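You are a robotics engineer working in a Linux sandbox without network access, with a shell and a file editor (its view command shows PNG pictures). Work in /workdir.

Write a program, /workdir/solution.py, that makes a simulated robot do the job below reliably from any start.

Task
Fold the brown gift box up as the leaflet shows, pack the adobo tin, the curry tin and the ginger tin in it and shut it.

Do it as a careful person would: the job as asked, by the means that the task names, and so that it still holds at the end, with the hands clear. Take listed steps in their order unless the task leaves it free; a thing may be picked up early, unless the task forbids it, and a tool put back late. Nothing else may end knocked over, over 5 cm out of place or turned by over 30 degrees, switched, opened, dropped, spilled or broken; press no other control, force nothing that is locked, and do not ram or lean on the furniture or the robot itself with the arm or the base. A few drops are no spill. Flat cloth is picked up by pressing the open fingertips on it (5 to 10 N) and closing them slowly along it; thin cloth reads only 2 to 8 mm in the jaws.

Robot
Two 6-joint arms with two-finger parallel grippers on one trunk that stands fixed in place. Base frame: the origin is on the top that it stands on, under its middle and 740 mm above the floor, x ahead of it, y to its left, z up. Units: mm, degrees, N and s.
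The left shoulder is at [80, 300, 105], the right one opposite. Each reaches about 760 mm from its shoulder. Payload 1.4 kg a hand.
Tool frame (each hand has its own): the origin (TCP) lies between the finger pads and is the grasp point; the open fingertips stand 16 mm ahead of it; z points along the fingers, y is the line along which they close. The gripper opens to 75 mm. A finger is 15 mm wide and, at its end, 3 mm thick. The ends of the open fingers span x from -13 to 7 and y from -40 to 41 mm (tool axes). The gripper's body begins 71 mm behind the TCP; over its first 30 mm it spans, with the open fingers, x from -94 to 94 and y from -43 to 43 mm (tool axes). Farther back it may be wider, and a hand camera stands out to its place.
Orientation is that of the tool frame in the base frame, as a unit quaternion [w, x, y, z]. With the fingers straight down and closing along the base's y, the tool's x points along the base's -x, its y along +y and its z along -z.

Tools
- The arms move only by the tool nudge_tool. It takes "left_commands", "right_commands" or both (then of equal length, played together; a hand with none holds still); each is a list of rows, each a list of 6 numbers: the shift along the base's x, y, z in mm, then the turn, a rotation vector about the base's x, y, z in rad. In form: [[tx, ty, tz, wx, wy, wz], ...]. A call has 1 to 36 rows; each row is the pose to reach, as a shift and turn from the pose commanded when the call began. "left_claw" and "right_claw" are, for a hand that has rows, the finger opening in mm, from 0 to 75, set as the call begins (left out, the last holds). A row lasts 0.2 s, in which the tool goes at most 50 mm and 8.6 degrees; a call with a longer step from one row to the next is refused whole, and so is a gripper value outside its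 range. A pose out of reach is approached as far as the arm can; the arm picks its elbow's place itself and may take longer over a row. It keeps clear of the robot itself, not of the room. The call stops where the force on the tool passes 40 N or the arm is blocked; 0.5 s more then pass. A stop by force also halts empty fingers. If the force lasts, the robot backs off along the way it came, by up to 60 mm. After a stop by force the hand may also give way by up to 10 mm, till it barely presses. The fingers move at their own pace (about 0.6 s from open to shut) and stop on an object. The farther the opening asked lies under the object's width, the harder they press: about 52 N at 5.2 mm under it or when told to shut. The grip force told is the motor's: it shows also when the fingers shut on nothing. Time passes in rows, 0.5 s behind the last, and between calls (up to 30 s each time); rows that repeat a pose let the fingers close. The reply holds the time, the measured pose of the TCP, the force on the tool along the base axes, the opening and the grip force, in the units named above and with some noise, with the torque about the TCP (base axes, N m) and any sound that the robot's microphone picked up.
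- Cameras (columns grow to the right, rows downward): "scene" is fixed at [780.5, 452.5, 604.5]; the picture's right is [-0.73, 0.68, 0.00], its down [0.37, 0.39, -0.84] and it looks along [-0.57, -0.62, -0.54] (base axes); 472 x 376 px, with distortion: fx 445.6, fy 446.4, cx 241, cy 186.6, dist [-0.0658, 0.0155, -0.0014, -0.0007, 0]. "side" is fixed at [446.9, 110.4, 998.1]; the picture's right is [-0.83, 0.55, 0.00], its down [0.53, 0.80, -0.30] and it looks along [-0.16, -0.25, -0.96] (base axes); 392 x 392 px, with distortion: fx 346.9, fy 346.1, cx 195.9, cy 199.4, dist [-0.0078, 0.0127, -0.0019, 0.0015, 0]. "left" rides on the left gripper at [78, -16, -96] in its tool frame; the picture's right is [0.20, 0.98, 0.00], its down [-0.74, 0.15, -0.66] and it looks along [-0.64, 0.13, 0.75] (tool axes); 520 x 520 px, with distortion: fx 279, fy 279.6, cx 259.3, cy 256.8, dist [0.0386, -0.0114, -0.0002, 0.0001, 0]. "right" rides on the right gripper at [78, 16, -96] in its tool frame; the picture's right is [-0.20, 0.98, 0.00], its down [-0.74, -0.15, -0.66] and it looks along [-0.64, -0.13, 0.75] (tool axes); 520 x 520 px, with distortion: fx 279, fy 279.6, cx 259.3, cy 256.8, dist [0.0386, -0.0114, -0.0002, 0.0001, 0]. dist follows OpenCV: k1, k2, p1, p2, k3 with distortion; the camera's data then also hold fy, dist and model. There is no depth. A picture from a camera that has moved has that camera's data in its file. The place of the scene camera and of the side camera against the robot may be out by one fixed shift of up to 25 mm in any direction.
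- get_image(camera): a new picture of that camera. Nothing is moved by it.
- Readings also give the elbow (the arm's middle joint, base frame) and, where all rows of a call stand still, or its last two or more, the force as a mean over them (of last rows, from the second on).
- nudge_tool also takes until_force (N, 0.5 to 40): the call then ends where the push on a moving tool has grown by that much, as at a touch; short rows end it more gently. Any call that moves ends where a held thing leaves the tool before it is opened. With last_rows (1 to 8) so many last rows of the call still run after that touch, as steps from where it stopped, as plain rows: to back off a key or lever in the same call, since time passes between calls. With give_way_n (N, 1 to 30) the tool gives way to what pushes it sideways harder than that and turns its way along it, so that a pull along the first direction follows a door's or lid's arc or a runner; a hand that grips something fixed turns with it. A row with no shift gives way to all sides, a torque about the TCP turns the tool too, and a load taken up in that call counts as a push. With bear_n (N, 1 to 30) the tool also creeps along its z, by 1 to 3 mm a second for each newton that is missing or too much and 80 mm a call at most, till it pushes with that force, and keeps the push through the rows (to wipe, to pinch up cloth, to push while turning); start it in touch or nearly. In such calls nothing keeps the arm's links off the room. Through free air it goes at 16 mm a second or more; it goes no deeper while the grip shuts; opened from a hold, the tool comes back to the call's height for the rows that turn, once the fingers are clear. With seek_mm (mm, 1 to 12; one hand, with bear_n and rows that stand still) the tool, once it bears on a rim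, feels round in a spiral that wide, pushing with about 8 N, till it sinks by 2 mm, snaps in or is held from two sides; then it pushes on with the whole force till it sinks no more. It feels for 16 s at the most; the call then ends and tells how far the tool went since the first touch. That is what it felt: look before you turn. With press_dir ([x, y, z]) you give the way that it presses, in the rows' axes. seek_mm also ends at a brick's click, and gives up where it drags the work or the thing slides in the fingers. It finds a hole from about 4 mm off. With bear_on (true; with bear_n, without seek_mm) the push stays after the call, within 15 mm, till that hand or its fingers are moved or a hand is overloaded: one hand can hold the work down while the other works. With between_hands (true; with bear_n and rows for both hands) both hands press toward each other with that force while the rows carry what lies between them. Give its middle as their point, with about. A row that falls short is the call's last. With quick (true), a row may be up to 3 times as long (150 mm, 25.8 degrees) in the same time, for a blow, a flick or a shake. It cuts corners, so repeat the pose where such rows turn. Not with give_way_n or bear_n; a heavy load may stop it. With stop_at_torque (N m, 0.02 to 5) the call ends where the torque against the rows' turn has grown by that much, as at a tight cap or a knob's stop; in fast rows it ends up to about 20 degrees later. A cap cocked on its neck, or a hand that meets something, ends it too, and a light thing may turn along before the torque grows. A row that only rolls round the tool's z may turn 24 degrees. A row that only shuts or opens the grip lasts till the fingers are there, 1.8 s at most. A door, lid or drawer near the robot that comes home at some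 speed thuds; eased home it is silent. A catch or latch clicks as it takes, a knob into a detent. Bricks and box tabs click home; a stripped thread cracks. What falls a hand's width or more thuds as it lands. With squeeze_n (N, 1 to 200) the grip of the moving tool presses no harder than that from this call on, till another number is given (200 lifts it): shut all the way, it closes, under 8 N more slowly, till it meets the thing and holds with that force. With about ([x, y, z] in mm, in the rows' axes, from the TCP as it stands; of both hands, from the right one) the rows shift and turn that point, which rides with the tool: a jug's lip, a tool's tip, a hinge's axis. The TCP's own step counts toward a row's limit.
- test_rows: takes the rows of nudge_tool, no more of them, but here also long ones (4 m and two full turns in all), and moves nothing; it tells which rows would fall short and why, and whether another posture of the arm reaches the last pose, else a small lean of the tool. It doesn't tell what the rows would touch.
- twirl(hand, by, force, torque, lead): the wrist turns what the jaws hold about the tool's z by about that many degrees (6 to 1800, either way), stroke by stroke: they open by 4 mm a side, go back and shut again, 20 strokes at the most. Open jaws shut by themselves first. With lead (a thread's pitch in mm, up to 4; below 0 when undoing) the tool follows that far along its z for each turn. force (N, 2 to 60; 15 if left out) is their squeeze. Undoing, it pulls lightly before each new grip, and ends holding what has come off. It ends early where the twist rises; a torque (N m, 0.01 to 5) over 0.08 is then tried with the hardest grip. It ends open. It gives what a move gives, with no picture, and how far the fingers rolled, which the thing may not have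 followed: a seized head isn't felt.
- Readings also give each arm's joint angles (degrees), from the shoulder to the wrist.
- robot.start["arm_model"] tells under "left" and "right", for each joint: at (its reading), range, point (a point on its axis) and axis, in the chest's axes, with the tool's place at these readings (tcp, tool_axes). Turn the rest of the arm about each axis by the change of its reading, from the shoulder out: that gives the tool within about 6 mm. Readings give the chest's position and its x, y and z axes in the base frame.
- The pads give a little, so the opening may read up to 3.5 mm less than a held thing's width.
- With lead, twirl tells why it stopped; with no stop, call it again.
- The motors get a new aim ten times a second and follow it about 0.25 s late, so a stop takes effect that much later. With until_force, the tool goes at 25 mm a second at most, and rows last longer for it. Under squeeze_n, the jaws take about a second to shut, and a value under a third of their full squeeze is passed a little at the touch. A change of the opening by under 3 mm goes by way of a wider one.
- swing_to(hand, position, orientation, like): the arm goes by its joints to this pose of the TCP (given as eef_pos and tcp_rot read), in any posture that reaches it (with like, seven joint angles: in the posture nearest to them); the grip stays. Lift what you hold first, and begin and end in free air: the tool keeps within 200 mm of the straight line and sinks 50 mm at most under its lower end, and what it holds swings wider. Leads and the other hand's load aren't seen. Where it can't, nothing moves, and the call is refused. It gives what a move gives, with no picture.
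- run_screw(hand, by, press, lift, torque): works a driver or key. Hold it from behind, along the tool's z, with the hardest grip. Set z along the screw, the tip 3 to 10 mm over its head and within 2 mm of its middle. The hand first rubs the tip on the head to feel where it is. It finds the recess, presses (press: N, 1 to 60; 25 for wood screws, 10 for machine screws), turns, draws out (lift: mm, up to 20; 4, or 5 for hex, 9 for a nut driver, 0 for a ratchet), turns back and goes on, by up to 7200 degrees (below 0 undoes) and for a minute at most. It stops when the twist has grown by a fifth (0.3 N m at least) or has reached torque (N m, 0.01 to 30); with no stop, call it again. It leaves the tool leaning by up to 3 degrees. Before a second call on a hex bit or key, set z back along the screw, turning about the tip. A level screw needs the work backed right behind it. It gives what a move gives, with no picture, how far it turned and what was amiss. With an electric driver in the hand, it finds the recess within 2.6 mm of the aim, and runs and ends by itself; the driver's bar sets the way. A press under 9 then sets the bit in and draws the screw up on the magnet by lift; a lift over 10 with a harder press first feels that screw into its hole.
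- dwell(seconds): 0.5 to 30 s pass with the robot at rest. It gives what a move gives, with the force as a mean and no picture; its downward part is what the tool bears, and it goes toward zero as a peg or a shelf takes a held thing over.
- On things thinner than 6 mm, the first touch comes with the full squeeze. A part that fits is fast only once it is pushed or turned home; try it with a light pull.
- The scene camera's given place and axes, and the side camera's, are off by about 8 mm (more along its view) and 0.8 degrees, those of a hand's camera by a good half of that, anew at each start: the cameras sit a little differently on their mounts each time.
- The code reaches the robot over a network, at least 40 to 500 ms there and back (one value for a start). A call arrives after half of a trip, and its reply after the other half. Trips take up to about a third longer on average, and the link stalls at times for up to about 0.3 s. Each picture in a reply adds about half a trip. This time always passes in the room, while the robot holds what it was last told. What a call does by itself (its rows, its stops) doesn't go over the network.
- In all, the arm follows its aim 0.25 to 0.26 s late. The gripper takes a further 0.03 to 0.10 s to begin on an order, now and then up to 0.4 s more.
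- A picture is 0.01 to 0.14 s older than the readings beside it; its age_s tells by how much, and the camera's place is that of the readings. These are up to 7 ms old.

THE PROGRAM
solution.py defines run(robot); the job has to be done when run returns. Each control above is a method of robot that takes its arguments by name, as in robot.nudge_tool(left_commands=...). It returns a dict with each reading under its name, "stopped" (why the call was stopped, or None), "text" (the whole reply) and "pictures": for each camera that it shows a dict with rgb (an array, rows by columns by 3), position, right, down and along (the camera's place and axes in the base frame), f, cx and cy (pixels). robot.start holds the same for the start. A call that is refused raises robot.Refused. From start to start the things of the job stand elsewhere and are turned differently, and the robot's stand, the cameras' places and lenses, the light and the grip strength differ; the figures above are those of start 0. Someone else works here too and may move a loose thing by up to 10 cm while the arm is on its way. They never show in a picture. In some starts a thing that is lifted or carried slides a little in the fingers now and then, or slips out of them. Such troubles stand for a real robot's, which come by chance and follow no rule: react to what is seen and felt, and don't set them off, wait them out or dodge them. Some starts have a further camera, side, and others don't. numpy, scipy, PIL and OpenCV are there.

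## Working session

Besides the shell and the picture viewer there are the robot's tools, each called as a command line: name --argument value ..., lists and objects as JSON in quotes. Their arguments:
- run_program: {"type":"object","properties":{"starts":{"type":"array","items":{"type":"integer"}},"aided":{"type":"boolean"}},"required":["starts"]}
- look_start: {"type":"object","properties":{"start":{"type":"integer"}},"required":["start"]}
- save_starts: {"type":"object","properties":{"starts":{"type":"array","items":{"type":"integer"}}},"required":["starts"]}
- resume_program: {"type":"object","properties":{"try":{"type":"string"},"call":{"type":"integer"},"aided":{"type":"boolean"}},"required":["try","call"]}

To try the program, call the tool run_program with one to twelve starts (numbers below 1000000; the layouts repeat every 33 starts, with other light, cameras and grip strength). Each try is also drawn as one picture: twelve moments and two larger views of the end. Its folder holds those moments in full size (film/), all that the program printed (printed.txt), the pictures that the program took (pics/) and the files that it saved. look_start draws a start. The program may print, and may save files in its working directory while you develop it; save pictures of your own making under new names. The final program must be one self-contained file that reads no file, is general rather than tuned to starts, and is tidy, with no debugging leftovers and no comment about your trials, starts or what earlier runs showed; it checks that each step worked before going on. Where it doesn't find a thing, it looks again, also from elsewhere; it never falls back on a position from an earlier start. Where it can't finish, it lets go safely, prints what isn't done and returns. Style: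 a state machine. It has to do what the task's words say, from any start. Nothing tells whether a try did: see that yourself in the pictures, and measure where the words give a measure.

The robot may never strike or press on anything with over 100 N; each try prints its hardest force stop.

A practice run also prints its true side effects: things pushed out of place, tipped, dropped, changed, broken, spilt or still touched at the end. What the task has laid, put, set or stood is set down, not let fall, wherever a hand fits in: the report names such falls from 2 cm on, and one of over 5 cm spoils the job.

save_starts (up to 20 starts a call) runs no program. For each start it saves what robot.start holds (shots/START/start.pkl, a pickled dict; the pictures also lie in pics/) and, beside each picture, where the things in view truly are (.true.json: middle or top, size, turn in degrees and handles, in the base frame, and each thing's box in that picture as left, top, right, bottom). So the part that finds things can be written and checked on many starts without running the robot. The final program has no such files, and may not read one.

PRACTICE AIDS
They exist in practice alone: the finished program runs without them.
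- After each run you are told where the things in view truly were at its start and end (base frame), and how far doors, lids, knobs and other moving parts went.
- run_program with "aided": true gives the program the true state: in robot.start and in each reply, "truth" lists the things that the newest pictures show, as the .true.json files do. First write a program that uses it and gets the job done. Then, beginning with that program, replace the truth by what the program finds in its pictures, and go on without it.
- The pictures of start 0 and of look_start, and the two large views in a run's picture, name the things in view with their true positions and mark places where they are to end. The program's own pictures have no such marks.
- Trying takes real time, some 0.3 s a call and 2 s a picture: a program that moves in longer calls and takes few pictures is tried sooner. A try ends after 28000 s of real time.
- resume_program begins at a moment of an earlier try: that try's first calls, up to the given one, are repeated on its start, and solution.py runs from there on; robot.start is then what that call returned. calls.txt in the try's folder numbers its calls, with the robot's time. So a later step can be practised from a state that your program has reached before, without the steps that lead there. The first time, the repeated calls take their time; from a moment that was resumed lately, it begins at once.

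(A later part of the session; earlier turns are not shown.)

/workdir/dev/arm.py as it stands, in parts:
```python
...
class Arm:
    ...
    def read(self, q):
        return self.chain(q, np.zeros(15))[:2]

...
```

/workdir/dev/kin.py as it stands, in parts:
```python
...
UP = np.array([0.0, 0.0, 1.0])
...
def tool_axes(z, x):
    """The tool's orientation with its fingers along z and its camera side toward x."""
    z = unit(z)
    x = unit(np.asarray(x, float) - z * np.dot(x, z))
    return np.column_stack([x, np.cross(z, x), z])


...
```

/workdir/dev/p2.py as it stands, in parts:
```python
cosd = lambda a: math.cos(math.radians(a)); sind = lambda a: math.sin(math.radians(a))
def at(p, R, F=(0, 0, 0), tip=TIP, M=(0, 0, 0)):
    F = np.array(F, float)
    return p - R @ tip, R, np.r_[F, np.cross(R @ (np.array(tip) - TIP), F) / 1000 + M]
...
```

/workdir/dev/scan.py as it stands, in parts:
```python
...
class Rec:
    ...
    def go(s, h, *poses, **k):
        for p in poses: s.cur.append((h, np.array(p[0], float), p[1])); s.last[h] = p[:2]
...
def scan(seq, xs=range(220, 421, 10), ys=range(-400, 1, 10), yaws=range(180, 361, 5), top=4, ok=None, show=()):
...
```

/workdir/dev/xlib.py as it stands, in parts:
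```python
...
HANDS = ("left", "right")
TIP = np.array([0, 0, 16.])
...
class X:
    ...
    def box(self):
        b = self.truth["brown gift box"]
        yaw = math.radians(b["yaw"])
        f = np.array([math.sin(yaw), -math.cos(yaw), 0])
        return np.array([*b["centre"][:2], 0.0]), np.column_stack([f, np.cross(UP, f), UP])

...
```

View /workdir/runs/068_start24/film.png

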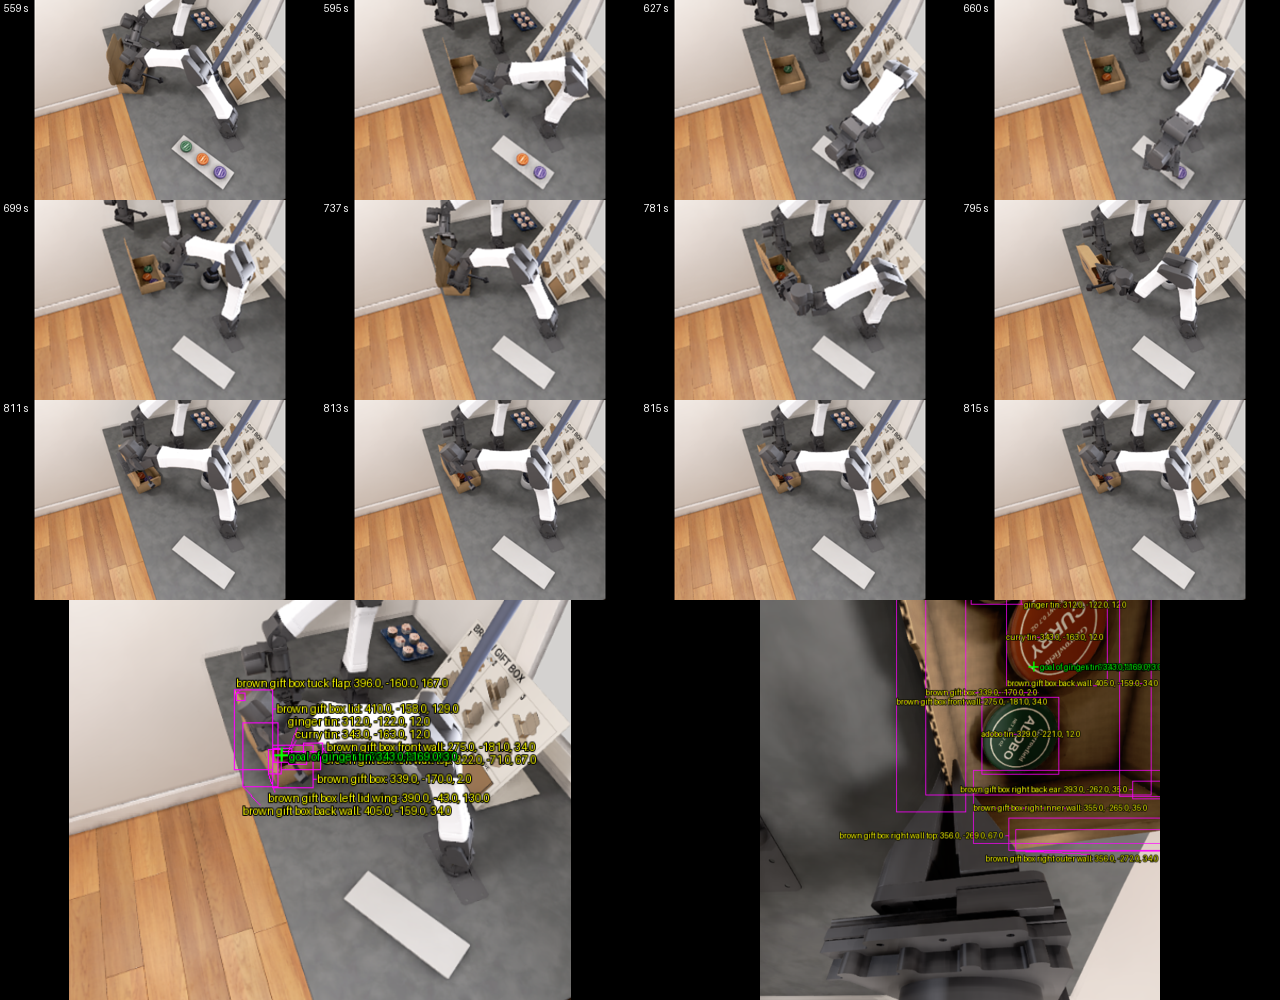

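```bash
cd /workdir; sed -n '1,7p;31,48p;62,76p;86,89p;105,112p;178,214p;275,282p;300,311p;332,341p;360,420p' dev/p2.py
```

```text
cosd = lambda a: math.cos(math.radians(a)); sind = lambda a: math.sin(math.radians(a))
def at(p, R, F=(0, 0, 0), tip=TIP, M=(0, 0, 0)):
    F = np.array(F, float)
    return p - R @ tip, R, np.r_[F, np.cross(R @ (np.array(tip) - TIP), F) / 1000 + M]
def S(x, tag, h, cams=("side",)): x.pic(*cams); x.show(tag, h)

def frame(cx, cy, yaw):
    f = np.array([sind(yaw), -cosd(yaw), 0]); return np.array([cx, cy, 0.]), np.column_stack([f, np.cross(UP, f), UP])

def wallpose(c, B, U, sk, side, th=0, w=90, lift=0, F=(0, 0, 0), where=None, r=34):
    d = B @ [cosd(w), 0, sind(w)]
    p = c + B @ [-64 + 128 * cosd(th), U, 2 + 128 * sind(th) + lift] + r * d
    F = B @ np.array(F, float)
    M = np.zeros(3) if where is None else np.cross(c + B @ where - p, F) / 1000
    return at(p, tool_axes(-d * cosd(sk) + B[:, 1] * sind(sk), side * B[:, 1]), F, M=M)

def regrip(x, h, U, sk, side, r=34, fly=False):
    c, B = x.box(); a = x.truth["front wall"]["now"]; out = B[:, 0] * max(0, 64 * cosd(a) - 25)
    p, R, _ = wallpose(c, B, U, sk, side, r=r); low = UP * 64 * (sind(a) - 1)
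    if fly: x.fly(h, (p + out - R[:, 2] * 55, R), claw=75)
    else: x.go(h, (p + out - R[:, 2] * 55, R), claw=75)
    x.go(h, (p + out + low, R), mm=12)
    x.go(h, wallpose(c, B, U, sk, side, r=r, F=(0, 0, -3)), claw=0, squeeze_n=200, mm=6, hold=4)

def earpose(c, B, sg, e, sk, w=0, r=38, a=30, lift=0, F=(0, 0, 0), M=(0, 0, 0), shift=0):
    f, u = B[:, 0], B[:, 1]; W = rot(u, -w); o = sg * u
    d = W @ (o * cosd(e) + UP * sind(e)); al = W @ f
    p = c + 64 * f + 2 * UP + al * a + o * (100 + shift) + d * r + UP * lift
    R = tool_axes(-d * cosd(sk) + al * sind(sk), -al)
    return at(p, R, B @ np.array(F, float), (0, 0, 0), B @ np.array(M, float))
def lean_pose(p, direction, degrees, xdir): 
    return tool_axes(-UP * cosd(degrees) + unit(direction) * sind(degrees), xdir)

def lidpose(c, B, sg, phi, lam=0, U=85, d=62, dip=0, sk=0, F=(0, 0, 0), M=(0, 0, 0), dn=0, tip=TIP):
    f, u = B[:, 0], B[:, 1]; way = lambda a: -f * cosd(a) + UP * sind(a)
    d2, n = way(phi + lam), way(phi + lam + 90)
    p = c - 64 * f + 2 * UP + 65 * way(phi) + d * d2 + sg * U * u + dn * n
    z = (-sg * u * cosd(sk) - d2 * sind(sk)) * cosd(dip) - n * sind(dip)
    return at(p, tool_axes(z, -d2), B @ np.array(F, float), tip, B @ np.array(M, float))
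def poke(c, B, sg, fu, z, a, b=0, chi=90, F=(0, 0, 0), tip=TIP):
    f, o = B[:, 0], sg * B[:, 1]; tan = lambda v: math.tan(math.radians(v))
    zt = unit(-UP - o * tan(a) - f * tan(b)); y = np.cross(-UP, f * cosd(chi) + o * sind(chi))
    return at(c + f * fu[0] + o * fu[1] + UP * z, tool_axes(zt, np.cross(y, zt)), f * F[0] + o * F[1] + UP * F[2], tip)
def seat(x, h, down=8):
    p, R = x.aim(h); x.go(h, (p - UP * 8, R, -UP * 16))
    p = np.r_[p[:2], x.pose(h)[0][2] + 2]; x.go(h, (p, R, -UP * down), hold=1)
def holdwall(x, g, U, sk, side, to, down=12):
    c, B = x.box(); p, R, _ = wallpose(c, B, U, sk, side)
    x.fly(g, (p - R[:, 2] * 80 + B[:, 0] * 15, R), claw=75)
    regrip(x, g, U, sk, side); x.go(g, wallpose(*frame(*to), U, sk, side), mm=15); x.expect(*to)
    seat(x, g, down); S(x, "hold", g, ("side", "scene"))
def sidegrip(c, B, sg, f=17, b=25, z=25, F=(0, 0, 0)): return poke(c, B, sg, (f, 100), z, 0, b, 0, F=F)
def ears(x, h, sg, gap=66, a=38, bb=0):
    c, B = x.box(); K = lambda *a, **k: poke(c, B, sg, *a, **k)
    x.fly(h, K((-110, 195), 70, 57, bb, 0)[:2], claw=0)
    x.go(h, K((-112, 170), 40, 57, bb, 0), K((-105, 138), 35, 57, bb, 0))
    x.go(h, *[K(np.add(earpt(-1, e, r, 4), (-6, 0)), 35, 57, max(b, bb), -b / 1.6, F=(cosd(e), -1.3 * sind(e), 0)) for e, r, b in ((0, 38, 0), (30, 42, 5), (60, 44, 15), (85, 44, 26), (115, 42, 38))], mm=12, hold=12); S(x, "back ear", h, ("side", h))
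    x.go(h, K((-10, 160), 50, 50, 10, 0)); x.fly(h, K((30, 150), 95, a, 0)[:2])
    x.go(h, K((95, 142), 90, a, 0), K((95, 138), 28, a, 0), *[K(earpt(1, e, 42, 4), 28, a, 0, F=(-cosd(e), -sind(e), 0)) for e in (0, 30, 60, 100)], mm=15, hold=10); S(x, "front ear", h, ("side", h))
    x.go(h, K((10, 155), 28, a)); x.go(h, K((-4, 155), 25, 38), claw=gap); S(x, "pre ram", h, ("side", h))
    x.go(h, K((-4, 125), 25, 38), K((-4, 100), 25, 38, F=(0, -3.5, 0)), K((-4, 75), 25, 38, F=(0, -3, 0)), mm=12); S(x, "ram", h, ("side", h))
    x.go(h, K((-6, 55), 25, 35, F=(0, -1.5, 0)), claw=75, mm=8, hold=4); S(x, "spread", h, ("side", "scene", h))
    x.dwell(25)
    x.go(h, K((0, 100), 25, 38), K((0, 160), 35, 38), claw=30); S(x, "out", h, ("side", "scene"))
def chain_in(x, h, g, sg, down=12, b=15):
    c, B = x.box(); K = lambda *a, **k: poke(c, B, sg, *a, chi=0, **k); held = x.aim(g)
    x.fly(h, K((0, 265), 50, 45, b)[:2], claw=0)
    x.go(g, tilted(c, B, sg, held, 9)); S(x, "tilt", g, ("side", "scene"))
    x.go(h, K((0, 265), 12, 48, b), K((0, 215), 12, 50, b), mm=15); S(x, "under", h, ("side", "scene", h))
    x.both(*[[K((0, 205), 45, 50, b)], [held, (*held, -UP * down)]][::1 if h == "left" else -1], mm=10); S(x, "up", h)
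    x.go(h, *[K((0, u), z, a, 20, F=F) for u, z, a, F in ((175, 75, 48, (0, -.7, .7)), (145, 85, 42, (0, -1.2, .5)), (115, 95, 35, (0, -1.7, 0)))], mm=12); S(x, "raised", h, ("side", "scene", h))
def roll(x, h, sg, f0=0, b=28, r=45, a0=6):
    c, B = x.box(); K = lambda *a, **k: poke(c, B, sg, *a, chi=0, **k)
    s = -np.sign(K((0, 0), 0, 0)[1][:, 1] @ B[:, 1]) * sg
    def A(psi, a, g, F=2.5, r=r): return K((f0, 100 - r * sind(psi)), 67 + r * cosd(psi), a, b, F=(0, -F * cosd(psi), -F * sind(psi)), tip=(0, s * g / 2, 16))
    x.go(h, A(-8, 35, 60, 1.5), claw=60, mm=10)
    x.go(h, A(30, 28, 60), A(60, 18, 60), A(90, a0 + 4, 60, 2.5), mm=10); S(x, "90", h, ("side", h))
    x.go(h, A(120, a0, 50, 2.5), mm=10, claw=50, hold=0)
    x.go(h, K((f0, 90), 30, a0, b, F=(0, 0, -1)), mm=10, claw=34); S(x, "145", h, ("side", h))
    x.go(h, K((f0, 99), 26, 0, b), mm=10, claw=0, squeeze_n=200, hold=6); S(x, "shut", h, ("side", h))
    x.go(h, K((f0, 100), 34, 0, b), claw=20); x.go(h, K((f0, 100), 34, 0, b), claw=0, squeeze_n=6, hold=8)
    x.go(h, K((f0, 100), 26, 0, b, F=(0, 0, -13)), mm=4, hold=3); S(x, "drag", h)
    x.relax(h); x.claw(h, 30, squeeze_n=200)
def click(x, h, sg, b=20):
    c, B = x.box(); K = lambda *a, **k: poke(c, B, sg, *a, chi=0, **k)
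    x.go(h, K((15, 100), 90, 15, b + 5)); x.go(h, K((5, 82), 80, 45, b), claw=0)
    x.go(h, K((0, 82), 55, 45, b), K((0, 82), 50, 45, b, F=(0, 0, -13)), mm=6, hold=3); S(x, "click", h)
    x.go(h, K((0, 82), 55, 45, b), K((10, 120), 120, 40, b))
def leave(x, g, d=70):
    x.relax(g); x.claw(g, 35); p, R = x.aim(g); x.go(g, (p - R[:, 2] * d, R))
def park(x, h): x.fly(h, (np.array([300, 450 if h == "left" else -450, 130]), tool_axes(-UP, [-.8, -.5 if h == "left" else .5, 0])))
def flappose(c, B, sg, phi, flip, sk=0, lean=-5, r=40, U=70, F=(0, 0, 0), M=(0, 0, 0), roll=0):
    f, u = B[:, 0], B[:, 1]; way = lambda a: f * sind(a) + UP * cosd(a)
    d = way(phi + lean); p = c - 69.7 * f + 67 * UP + 125.3 * way(lean) + r * d + sg * U * u
    d = way(phi + lean + roll)
    return at(p, tool_axes(-sg * u * cosd(sk) - d * sind(sk), flip * d), B @ np.array(F, float), TIP, B @ np.array(M, float))
def sidehold(x, g, sg, to=None, down=12, f=38, b=42, z=42):
    c, B = x.box(); p, R, _ = sidegrip(c, B, sg, f, b, z)
    x.fly(g, (p - R[:, 2] * 70 + sg * B[:, 1] * 60 + B[:, 0] * 30, R), claw=45); x.go(g, (p - R[:, 2] * 70, R), (p, R)); x.go(g, (p, R), claw=0, squeeze_n=200, hold=4)
    if to: x.go(g, sidegrip(*frame(*to), sg, f, b, z + 2), mm=15); x.expect(*to)
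    seat(x, g, down); S(x, "hold", g)
def gflap(x, h, sg, flip, p0, p1, back, wait=0, roll=0):
    c, B = x.box(); P = lambda *a, **k: flappose(c, B, sg, *a, flip=flip, r=36, **{"U": 64, **k})
    def T(phi, M): return P(phi, lean=-4, F=(-M / 150, 0, 0), M=(0, M / 1000, 0))
    x.go(h, P(p0, U=165, roll=roll), claw=50); x.go(h, P(p0, roll=roll)); x.go(h, P(p0 + roll / 2, roll=roll / 2), claw=0, squeeze_n=200, hold=4); S(x, "flap grip", h, ("side", h))
    x.go(h, *[T(p, 4.4 * min(p - p0, max(27, .45 * p))) for p in np.arange(p1, p0 + roll, -15)[::-1]]); S(x, "flap bent", h, ("side", "scene", h))
    if wait: x.dwell(wait)
    x.go(h, *[T(p, 4.4 * max(0, p - back)) for p in np.linspace(p1, back, 5)[1:]]); x.go(h, P(back), claw=50); x.go(h, P(back, U=165)); S(x, "flap off", h)
def pinch(x, h, sg, rest=58, sk=30, U=60):
    c, B = x.box(); f, u = B[:, 0], B[:, 1]; way = lambda a: f * sind(a) + UP * cosd(a)
    H = c - 79 * f + 192 * UP + sg * U * u; R = flappose(c, B, sg, 0, -1, sk)[1]; s = np.sign(R[:, 1] @ f)
    def T(phi, r, g, F=0, off=2, out=0, lean=0): return at(H + way(phi - 4) * r - way(phi + 86) * off + f * lean + sg * u * out, R, (way(phi + 86) * F) if phi < 100 else -UP * F, (5, s * (g / 2 + 1.5), 16))
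    x.go(h, T(rest, 45, 75, off=30, out=100), claw=75); x.go(h, T(rest, 45, 75, off=25))
    x.go(h, T(rest, 45, 75), T(80, 45, 75, 2, lean=8), T(105, 45, 75, 3.5, lean=10), mm=10); S(x, "flap105", h, ("side", "scene", h))
    x.go(h, T(130, 45, 42, 4, lean=4), mm=8, claw=42); S(x, "flap130", h, ("side", "scene", h))
    x.go(h, T(150, 45, 28, 3), mm=8, claw=28); S(x, "flap150", h, ("side", h))
    x.go(h, T(178, 42, 6), claw=0, squeeze_n=200, hold=5); S(x, "pinched", h, ("side", "scene", h))
    x.dwell(25); x.go(h, T(130, 45, 42), claw=42, hold=0); x.go(h, T(95, 45, 75, off=8), claw=75); x.go(h, T(95, 45, 75, off=25), T(95, 45, 75, off=25, out=100)); S(x, "flap off", h)
def shut(x, h, sg, sk=35, U=30, g=36):
    c, B = x.box(); f, u = B[:, 0], B[:, 1]; way = lambda a: f * sind(a) + UP * cosd(a)
    def T(lam, depth, F=0, out=0):
        t = -30 + 0.6 * lam; A = c - 66 * f + 67 * UP + 127 * way(lam) + sg * (U + out) * u
        return at(A + way(lam + 141) * depth * .3 - way(t) * depth * .7, flappose(c, B, sg, t + 5, -1, min(sk, 18 + max(0, lam) * .4))[1], -UP * F, (5, 0, 16))
    def P(lam, F, off=0, d=92):
        R = flappose(c, B, sg, 5, -1, sk + 10)[1]; s = -np.sign(R[:, 1] @ f)
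        return at(c - 64 * f + 67 * UP + d * way(lam) + (2 + off) * way(lam - 90) + sg * U * u, R, -UP * F, (5, s * 39, 16))
    x.go(h, T(-8, -18, out=80), claw=g + 14); x.go(h, T(-8, -14)); x.go(h, T(-6, 22, 2), claw=g, mm=10); S(x, "fork", h, ("side", "scene", h))
    x.go(h, T(15, 22, 3), T(30, 22, 2.5), T(45, 22, 2), mm=10); S(x, "lid45", h, ("side", "scene", h))
    x.go(h, T(60, 22, 2), T(70, 22, 2), mm=8); S(x, "lid70", h, ("side", "scene", h))
    x.go(h, P(74, 2), claw=75, mm=10, hold=0)
    x.go(h, P(90, 4), P(92, 10), mm=8); S(x, "lid90", h, ("side", "scene", h))
    x.go(h, P(90, 0, 3), P(90, 0, 90)); S(x, "shut", h, ("side", "scene", h))
def wing(x, h, sg, el=35, z=115, turn=70, top=120, r=36, gap=60, el2=25):
    c, B = x.box(); f, o = B[:, 0], sg * B[:, 1]; way = lambda a: o * cosd(a) + f * sind(a)
    def T(e, t, r, F=0, g=0, M=0, up=0, off=0, el=el, front=False, z=z):
        R = tool_axes(-way(t) * cosd(el) - UP * sind(el), -UP); s = -np.sign(R[:, 1] @ way(t + 90)) * (-1 if front else 1)
        return at(c - f * 73 + o * 92 + UP * (z + up) + way(e) * r - way(e + 90) * off, R, (way(e + 90) if e < 100 or not front else -o) * F, (0, s * g / 2, 16), sg * -UP * M / 1000)
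    x.go(h, T(0, 0, 68, up=15), claw=45); x.go(h, T(0, 0, 28)); x.go(h, T(0, 0, 28), claw=0, squeeze_n=200, hold=4); S(x, "wing grip", h)
    x.go(h, *[T(e, e, 28, M=90) for e in np.linspace(0, turn, 6)[1:]])
    x.go(h, T(turn, turn, 32, 2, gap, off=2), claw=gap, hold=0)
    x.go(h, T(95, turn, r, 3, gap, off=2), T(top, turn, r, 3.5, gap, off=2), mm=10); S(x, "wing120", h, ("side", h))
    x.go(h, T(65, turn, r, 0, gap, off=3), T(62, turn, 72, 0, gap, up=10, off=3), T(55, 45, 72, 0, gap, up=10, off=25)); S(x, "wing off", h)
    P = lambda e, g, F=0, off=2, r=40: T(e, 0, r, F, g + 3, off=off, el=el2, front=True, z=112)
    x.go(h, P(62, 75, off=25, r=55), claw=75); x.go(h, P(65, 75, off=12))
    x.go(h, P(65, 75), P(85, 75, 1.5), P(105, 75, 3), mm=10); S(x, "wing105", h, ("side", h))
    x.go(h, P(130, 38, 3), mm=8, claw=38, hold=0); x.go(h, P(150, 26, 2), mm=8, claw=26, hold=0)
    x.go(h, P(178, 6, r=36), claw=0, squeeze_n=200, hold=4); S(x, "pinched", h, ("side", h))
    x.go(h, P(130, 40), claw=42, hold=0); x.go(h, P(90, 75, off=8), claw=75); x.go(h, P(90, 75, off=30)); S(x, "wing off", h)
def tin(x, h, name, fu, sg, t):
    c, B = x.box(); tip = (0, 0, 8); P = np.array(x.truth[name]["centre"]); P[2] += 2
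    put = lambda z, a=t, F=(0, 0, 0), df=0, du=0: poke(c, B, sg, (fu[0] + df, fu[1] + du + max(0, z - 30) * (40 - fu[1]) / 160), z, a, 0, 90, F=F, tip=tip)
    R0 = put(0)[1]; best = []
    for a in range(0, 360, 15):
        R = rot(UP, a) @ R0; room = min(x.arm[h].solve(P + UP * dz - R @ tip, R)[1] for dz in (0, 60))
        room = min([room] + [(np.hypot(*(P - R[:, 2] * d - o)[:2]) - 130) / 2 for d in (90, 190) for o in (FOOT[h], 0)]); best.append((room, a))
    R = rot(UP, max(best)[1]) @ R0
    x.fly(h, at(P + UP * 70, R, tip=tip)[:2], claw=75); x.go(h, at(P, R, tip=tip), mm=15); x.go(h, at(P, R, tip=tip), claw=0, squeeze_n=30, hold=6)
    x.go(h, at(P + UP * 70, R, tip=tip)); gate = put(105, t + 15, df=45 - fu[0], du=170 - fu[1])
    x.fly(h, gate[:2]); x.go(h, put(100, t + 12, df=15 - fu[0]), put(55, t + 3), put(25), put(14, F=(0, 0, -2)), mm=12); S(x, name, h); x.relax(h); x.claw(h, 60); x.go(h, put(55, t + 3), put(100, t + 12, df=15 - fu[0]), gate)
    x.pic("side"); c, B = x.box(); print(B.T @ (np.array(x.truth[name]["centre"]) - c), x.truth[name]["tilt"])
```

```bash
cd /workdir; ls tmp/*.png | head -50
```

```text
tmp/a.png
tmp/b.png
tmp/m_scene0.png
tmp/m_scene1.png
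tmp/m_side0.png
tmp/m_side1.png
```

```bash
cd /workdir; cat dev/scan.py; cat tmp/s11.py; cat dev/arm.py; cat dev/dry.py; cat dev/rs.sh; cat dev/pr.sh; cat runs/066_start24/printed.txt | sed -E 's/(lbe|lfe|liw|low|lwt|rbe|rfe|riw|row|rwt)=[-0-9]+ ?//g'
```

```text
"""scan(seq): records the poses of seq(x) for a box at the origin and scans the box's station for IK room."""
import sys, pickle, glob
src = "".join(open(f'/workdir/dev/{f}.py').read() + "\n" for f in ('kin', 'cam', 'arm', 'xlib', 'p2'))
exec(src)
MODEL = pickle.load(open('/workdir/shots/24/start.pkl', 'rb'))['arm_model']
ARM = {h: Arm(MODEL[h], np.array([0, 0, 105.])) for h in HANDS}
class Rec:
    def __init__(s):
        s.out, s.cur, s.last, s.now = [], [], {}, {}
        s.truth = {"brown gift box": {"centre": [0, 0, 2], "yaw": 90}, "front wall": {"now": 90}}
    box, P = X.box, X.P
    def go(s, h, *poses, **k):
        for p in poses: s.cur.append((h, np.array(p[0], float), p[1])); s.last[h] = p[:2]
    fly = go
    def both(s, l, r, **k): s.go("left", *l); s.go("right", *r)
    def aim(s, h): return s.last[h]
    pose = aim
    def by(s, h, d, **k): s.go(h, (s.last[h][0] + d, s.last[h][1]))
    def show(s, tag, h): s.out.append((tag, s.cur)); s.cur = []
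    def pic(s, *a, **k): pass
    dwell = relax = claw = expect = pic
def scan(seq, xs=range(220, 421, 10), ys=range(-400, 1, 10), yaws=range(180, 361, 5), top=4, ok=None, show=()):
    x = Rec(); seq(x); x.show('end', 0)
    G = np.array([(a, b, c) for a in xs for b in ys for c in yaws] + list(show), float)
    if ok: G = np.array([g for g in G[:len(G) - len(show)] if ok(*g)] + list(show))
    T = turn_about(2, np.radians(G[:, 2] - 90)); C = np.c_[G[:, :2], np.zeros(len(G))]
    tags, rooms = [], []
    for tag, ps in x.out:
        if not ps: continue
        r = np.full(len(G), 99.)
        for h, p, R in ps:
            P, RR = C + T @ p, T @ R
            q, room = ARM[h].solve(P, RR)
            for back in (0, 90, 150):
                w = P - RR[:, :, 2] * back
                room = np.minimum(room, (np.hypot(w[:, 0], w[:, 1]) - 140) / 2)
                room = np.minimum(room, np.where(w[:, 2] < 200, (np.linalg.norm(w[:, :2] - FOOT[h][:2], axis=1) - 130) / 2, 99))
            for loc in ((94, 0, -100), (94, 0, -130), (-94, 0, -80)):
                w = P + RR @ np.array(loc, float)
                room = np.minimum(room, np.where(w[:, 2] < 260, (np.linalg.norm(w[:, :2] - FOOT[h][:2], axis=1) - 85) / 2, 99))
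                room = np.minimum(room, (np.hypot(w[:, 0], w[:, 1]) - 90) / 2)
            r = np.minimum(r, room)
        tags.append(tag); rooms.append(r)
    rooms = np.array(rooms); m = rooms.min(0)
    for i in list(np.argsort(-m)[:top * 3:3]) + list(range(len(G) - len(show), len(G))):
        print(G[i].astype(int), int(m[i]), " ".join(f"{t}:{r:.0f}" for t, r in zip(tags, rooms[:, i]) if r < max(m[i] + 15, 15)))
    return G, m
exec(open('/workdir/dev/scan.py').read())
def hold(x, g, sg, *a):
    c, B = x.box(); p, R, _ = sidegrip(c, B, sg, *a); x.go(g, (p - R[:, 2] * 60, R), (p, R)); x.show('hold', g)
for xm in (345,375):
  kw = dict(xs=[xm-40,xm-20,xm], ys=range(-300, -149, 10), yaws=range(150, 330, 5), top=1)
  for el,el2 in ((35,25),(45,35),(55,45)):
    def seq(x): hold(x,'left',-1,17,25,25); wing(x,'right',1,el=el,el2=el2)
    print(el,end=' '); scan(seq,**kw)
kw = dict(xs=range(260,351,10), ys=range(-300, -149, 10), yaws=range(0, 360, 5), top=2)
def seq(x):
    c,B=x.box(); p,R,_=wallpose(c,B,-60,10,1); x.go('right',(p-R[:,2]*60,R),(p,R)); x.show('hold',0); wing(x,'left',1)
print('F does right wing'); scan(seq,**kw)
def seq(x): hold(x,'right',-1,38,42,42); wing(x,'left',1)
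scan(seq,**kw)


def turn_about(index, radians):
    """Rotations about a coordinate axis, one for each angle."""
    radians = np.asarray(radians, float)
    out = np.zeros(radians.shape + (3, 3))
    a, b = (index + 1) % 3, (index + 2) % 3
    out[..., index, index] = 1
    out[..., a, a] = out[..., b, b] = np.cos(radians)
    out[..., b, a] = np.sin(radians)
    out[..., a, b] = -out[..., b, a]
    return out


class Arm:
    """Closed-form kinematics of one arm, as it is read and, with the calibration, as it truly stands."""
    JOINTS = [0, 1, 3, 4, 5, 6]
    STRAIGHT = np.array([0, 0, 90, 0, 90, 0.0])
    TOOL = np.array([[0, 0, 1], [0, 1, 0], [-1, 0, 0.0]])

    def __init__(self, model, chest):
        at = np.array(model["at"], float)[self.JOINTS]
        self.limits = np.array(model["range"], float)[self.JOINTS]
        points = np.vstack([np.array(model["point"], float)[self.JOINTS], model["tcp"]]) + chest
        axes = np.array(model["axis"], float)[self.JOINTS]
        for i in range(6):
            step = rot(axes[i], self.STRAIGHT[i] - at[i])
            points[i:] = (points[i:] - points[i]) @ step.T + points[i]
            axes[i:] = axes[i:] @ step.T
        self.sign = np.sign(axes[range(6), [2, 1, 1, 1, 2, 0]])
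        self.foot = points[0] * [1, 1, 0]
        flat = (points - self.foot) * [1, 0, 1]
        wrist = np.array([flat[4, 0], 0, flat[5, 2]])
        self.shoulder = flat[1]
        self.links = np.array([flat[2] - flat[1], flat[3] - flat[2], wrist - flat[3], flat[6] - wrist])
        self.error = np.zeros(15)

    def chain(self, q, error=None):
        """The tool's place and axes, and the shoulder, elbow, forearm end and wrist, for joint readings q."""
        error = self.error if error is None else error
        a = np.radians((np.asarray(q, float) + error[:6] - self.STRAIGHT) * self.sign)
        frame = turn_about(0, math.radians(error[9])) @ turn_about(1, math.radians(error[10])) @ turn_about(2, a[..., 0])
        points = [self.foot + error[6:9] + frame @ self.shoulder]
        for i in range(3):
            frame = frame @ turn_about(1, a[..., i + 1])
            points.append(points[-1] + frame @ self.links[i])
        frame = frame @ turn_about(2, a[..., 4]) @ turn_about(0, a[..., 5])
        axes = frame @ self.TOOL
        return points[-1] + frame @ self.links[3] + axes @ error[11:14], axes, np.stack(points, -2)

    def true(self, q):
        return self.chain(q)[:2]

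    def read(self, q):
        return self.chain(q, np.zeros(15))[:2]

    def solve(self, place, axes, error=None):
        """Joint readings for a tool pose, and the room in degrees that they leave to the limits."""
        error = self.error if error is None else error
        lean = turn_about(0, math.radians(error[9])) @ turn_about(1, math.radians(error[10]))
        wrist = (place - axes @ (error[11:14] + self.TOOL.T @ self.links[3]) - self.foot - error[6:9]) @ lean
        yaw = np.arctan2(wrist[..., 1], wrist[..., 0])
        frame = turn_about(2, -yaw) @ lean.T @ axes @ self.TOOL.T
        side = np.arcsin(np.clip(frame[..., 1, 0], -1, 1))
        pitch = np.arctan2(-frame[..., 2, 0], frame[..., 0, 0])
        roll = np.arctan2(-frame[..., 1, 2], frame[..., 1, 1])
        pitch = np.where(pitch < -2, pitch + 2 * np.pi, pitch)
        upper, fore, last = self.links[:3, 0] + 1j * self.links[:3, 2]
        span = (np.hypot(wrist[..., 0], wrist[..., 1]) - self.shoulder[0] + 1j * (wrist[..., 2] - self.shoulder[2])
                - last * np.exp(-1j * pitch))
        cosine = (abs(span) ** 2 - abs(upper) ** 2 - abs(fore) ** 2) / (2 * abs(upper) * abs(fore))
        elbow = np.arccos(np.clip(cosine, -1, 1)) + np.angle(fore / upper)
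        lift = -np.angle(span / (upper + fore * np.exp(-1j * elbow)))
        a = np.stack([yaw, lift, elbow, pitch - lift - elbow, side, roll], -1)
        q = np.degrees(a) * self.sign + self.STRAIGHT - error[:6]
        room = np.minimum(q - self.limits[:, 0], self.limits[:, 1] - q).min(-1)
        return q, np.minimum(room, 200 * (0.97 - cosine))
"""IK dry run of solution.py (resume build): prints the least room of each move."""
import sys, pickle, glob
ns = {}; exec(open('/workdir/solution.py').read(), ns); np = ns['np']; X = ns['X']
class R: pass
r = R(); r.start = {"left_eef_pos": 0, "arm_model": ns['RESUME'][1]}
for h in ('left', 'right'):
    q = np.zeros(7); q[[0, 1, 3, 4, 5, 6]] = ns['RESUME'][0][1][h]; r.start[h + '_joint angles'] = q; r.start[h + '_finger_gap'] = 0; r.start[h + '_wrist_force'] = [0, 0, 0]
x = X(r, *ns['RESUME']); low = [999]; bad = []
def send(cmds, claws=None, **kw):
    for h in cmds: x.now[h + '_joint angles'][[0, 1, 3, 4, 5, 6]] = x.goal[h]
    return {"stopped": None}
def ik(h, pose):
    q, room = x.arm[h].solve(np.array(pose[0], float), pose[1]); low[0] = min(low[0], room)
    if room < 3 and not bad: bad.append(f"{h} q={q.round()}")
    return q
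def show(tag, h, *a): print(tag, round(float(low[0])), *bad, end=' | '); low[0] = 999; bad.clear()
def expect(cx, cy, yaw): x.truth["brown gift box"].update(centre=[cx, cy, 2], yaw=yaw)
x.send, x.ik, x.show, x.expect = send, ik, show, expect; x.pic = x.dwell = lambda *a: None
ns['main'](x); show('end', 0); print()
#!/bin/bash
# rs.sh RUN CALL files... : solution.py that resumes after that call
cd /workdir; r=$1; n=$2; shift 2; dev/mk.sh "$@"
python3 - $r $n <<'EOP'
import sys,glob,pickle
d=glob.glob(f'runs/{int(sys.argv[1]):03d}_*')[0]; L=pickle.load(open(d+'/log.pkl','rb')); n=int(sys.argv[2])
e=[e for e in L['log'] if e['n']==n][0]; assert 'pic' not in e['kind'],e['kind']
open('solution.py','a').write(f"\nRESUME = ({e['state']!r}, {L['model']!r})\n"); print(d,n,e['kind'])
EOP
#!/bin/bash
cd /workdir; d=$(ls -d runs/* | tail -1); sed -E 's/ (lbe|lfe|liw|low|lwt|rbe|rfe|riw|row|rwt)=[-0-9]+//g' $d/printed.txt | cut -c1-200
397 fork l tip=[-68.6 -30.8 173. ] err=[ 0.1 -2.3 -6.8] rot=[-1. -1.  0.] gap=36 box 340,-177,2 y-81 t0 bw=84 fw=87 llw=85 l=4 rlw=86 tf=120
401 lid45 l tip=[-34.8 -28.3 143.6] err=[-4.9  1.8  4.7] rot=[1. 1. 0.] gap=36 box 290,-190,2 y-77 t0 bw=91 fw=87 llw=85 l=8 rlw=86 tf=145
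405 lid70 l tip=[-19.  -29.  127.3] err=[-7.3  7.7 33.6] rot=[5. 2. 1.] gap=36 box 285,-196,2 y-78 t0 bw=91 fw=87 llw=80 l=22 rlw=86 tf=147
410 lid90 l tip=[-21.1 -70.4  79.2] err=[0.4 2.2 9.9] rot=[1. 0. 0.] gap=75 box 265,-237,2 y-77 t0 bw=91 fw=87 llw=82 l=10 rlw=86 tf=147
414 shut l tip=[-26.3 -72.2 158.4] err=[-4.7  0.4 -4.1] rot=[-0.  0.  0.] gap=75 box 265,-237,2 y-77 t0 bw=91 fw=87 llw=82 l=8 rlw=86 tf=104
417 later l tip=[-26.6 -71.4 161.7] err=[-5.   1.3 -0.8] rot=[0. 1. 0.] gap=75 box 265,-237,2 y-77 t0 bw=91 fw=87 llw=82 l=8 rlw=86 tf=104
```

```bash
cd /workdir; cat >> dev/p2.py <<'EOF'
def lidway(B, a): return B[:, 0] * sind(a) + UP * cosd(a)
def wingpose(c, B, sg, e, lam, el, flip=1, s=80, d=30, back=0, F=(0, 0, 0), M=(0, 0, 0), hinge=-69.):
    o = sg * B[:, 1]; al, n = lidway(B, lam), lidway(B, lam + 90); w = o * cosd(e) + n * sind(e)
    z = -w * cosd(el) - al * sind(el); xx = flip * (w * sind(el) - al * cosd(el))
    return at(c + hinge * B[:, 0] + 67 * UP + 92 * o + al * s + w * d - z * back, tool_axes(z, xx), B @ np.array(F, float), TIP, M)
def tuckpose(c, B, sg, phi, lam, flip, sk=25, r=28, U=62, back=0, F=(0, 0, 0), M=(0, 0, 0), hinge=-66.):
    o = sg * B[:, 1]; d = lidway(B, lam + phi); z = -o * cosd(sk) + d * sind(sk)
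    return at(c + hinge * B[:, 0] + 67 * UP + 125.3 * lidway(B, lam) + r * d + U * o - z * back, tool_axes(z, flip * d), B @ np.array(F, float), TIP, M)
EOF
cat > tmp/s12.py <<'EOF'
exec(open('/workdir/dev/scan.py').read())
import itertools
xs=range(260,401,10); ys=range(-300,1,10); yaws=range(0,360,5)
for lam in (40,55):
  res={}
  for h in HANDS:
    for sg in (1,-1):
      for el in (50,60,70,80,90):
        for flip in (1,-1):
          def seq(x):
            c,B=x.box()
            x.go(h, wingpose(c,B,sg,0,-5,el,flip,back=45), *[wingpose(c,B,sg,e,-5,el,flip) for e in (0,30,60,97)], *[wingpose(c,B,sg,97,l,el,flip) for l in (15,30,lam)], wingpose(c,B,sg,97,lam,el,flip,back=40))
          G,m=scan(seq,xs,ys,yaws,top=0); res[h,sg,el,flip]=m
  for ymax in (0,-100,-150):
    best=[]
    for sg in (1,-1):
      A=[(k,v) for k,v in res.items() if k[0]=='right' and k[1]==sg]; Bq=[(k,v) for k,v in res.items() if k[0]=='left' and k[1]==-sg]
      a=np.array([v for k,v in A]); b=np.array([v for k,v in Bq]); m=np.minimum(a.max(0),b.max(0)); m[G[:,1]>ymax]=-99
      for i in np.argsort(-m)[:9:4]: print(lam,ymax,G[i],int(m[i]),A[a[:,i].argmax()][0],Bq[b[:,i].argmax()][0])
EOF
time python3 tmp/s12.py
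```

```text
40 0 [330.   0. 270.] -1 ('right', 1, 50, 1) ('left', -1, 50, 1)
40 0 [320. -30. 265.] -3 ('right', 1, 50, 1) ('left', -1, 50, 1)
40 0 [330. -60. 265.] -4 ('right', 1, 50, 1) ('left', -1, 50, 1)
40 0 [ 260. -220.  145.] -28 ('right', -1, 90, -1) ('left', 1, 50, 1)
40 0 [ 260. -200.  150.] -30 ('right', -1, 90, -1) ('left', 1, 50, 1)
40 0 [ 260. -200.  145.] -31 ('right', -1, 90, -1) ('left', 1, 50, 1)
40 -100 [ 310. -130.  260.] -9 ('right', 1, 60, 1) ('left', -1, 50, 1)
40 -100 [ 310. -100.  260.] -10 ('right', 1, 60, 1) ('left', -1, 50, 1)
40 -100 [ 300. -160.  260.] -11 ('right', 1, 70, 1) ('left', -1, 50, 1)
40 -100 [ 260. -220.  145.] -28 ('right', -1, 90, -1) ('left', 1, 50, 1)
40 -100 [ 260. -200.  150.] -30 ('right', -1, 90, -1) ('left', 1, 50, 1)
40 -100 [ 260. -200.  145.] -31 ('right', -1, 90, -1) ('left', 1, 50, 1)
40 -150 [ 300. -160.  260.] -11 ('right', 1, 70, 1) ('left', -1, 50, 1)
40 -150 [ 290. -180.  260.] -12 ('right', 1, 80, 1) ('left', -1, 50, 1)
40 -150 [ 280. -200.  260.] -12 ('right', 1, 80, 1) ('left', -1, 50, 1)
40 -150 [ 260. -220.  145.] -28 ('right', -1, 90, -1) ('left', 1, 50, 1)
40 -150 [ 260. -200.  150.] -30 ('right', -1, 90, -1) ('left', 1, 50, 1)
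40 -150 [ 260. -200.  145.] -31 ('right', -1, 90, -1) ('left', 1, 50, 1)
55 0 [320.   0. 270.] -6 ('right', 1, 60, 1) ('left', -1, 60, 1)
55 0 [310. -20. 265.] -8 ('right', 1, 70, 1) ('left', -1, 60, 1)
55 0 [340. -10. 270.] -9 ('right', 1, 60, 1) ('left', -1, 60, 1)
55 0 [ 260. -230.  145.] -37 ('right', -1, 90, -1) ('left', 1, 50, 1)
55 0 [ 260. -210.  145.] -42 ('right', -1, 90, -1) ('left', 1, 50, 1)
55 0 [ 260. -200.  150.] -44 ('right', -1, 90, -1) ('left', 1, 50, 1)
55 -100 [ 300. -160.  270.] -15 ('right', 1, 90, 1) ('left', -1, 60, 1)
55 -100 [ 320. -120.  270.] -16 ('right', 1, 70, 1) ('left', -1, 60, 1)
55 -100 [ 310. -150.  270.] -16 ('right', 1, 90, 1) ('left', -1, 60, 1)
55 -100 [ 260. -230.  145.] -37 ('right', -1, 90, -1) ('left', 1, 50, 1)
55 -100 [ 260. -210.  145.] -42 ('right', -1, 90, -1) ('left', 1, 50, 1)
55 -100 [ 260. -200.  150.] -44 ('right', -1, 90, -1) ('left', 1, 50, 1)
55 -150 [ 300. -160.  270.] -15 ('right', 1, 90, 1) ('left', -1, 60, 1)
55 -150 [ 310. -150.  270.] -16 ('right', 1, 90, 1) ('left', -1, 60, 1)
55 -150 [ 320. -160.  270.] -17 ('right', 1, 90, 1) ('left', -1, 60, 1)
55 -150 [ 260. -230.  145.] -37 ('right', -1, 90, -1) ('left', 1, 50, 1)
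55 -150 [ 260. -210.  145.] -42 ('right', -1, 90, -1) ('left', 1, 50, 1)
55 -150 [ 260. -200.  150.] -44 ('right', -1, 90, -1) ('left', 1, 50, 1)
real	0m22.476s
user	0m21.371s
sys	0m0.652s
```

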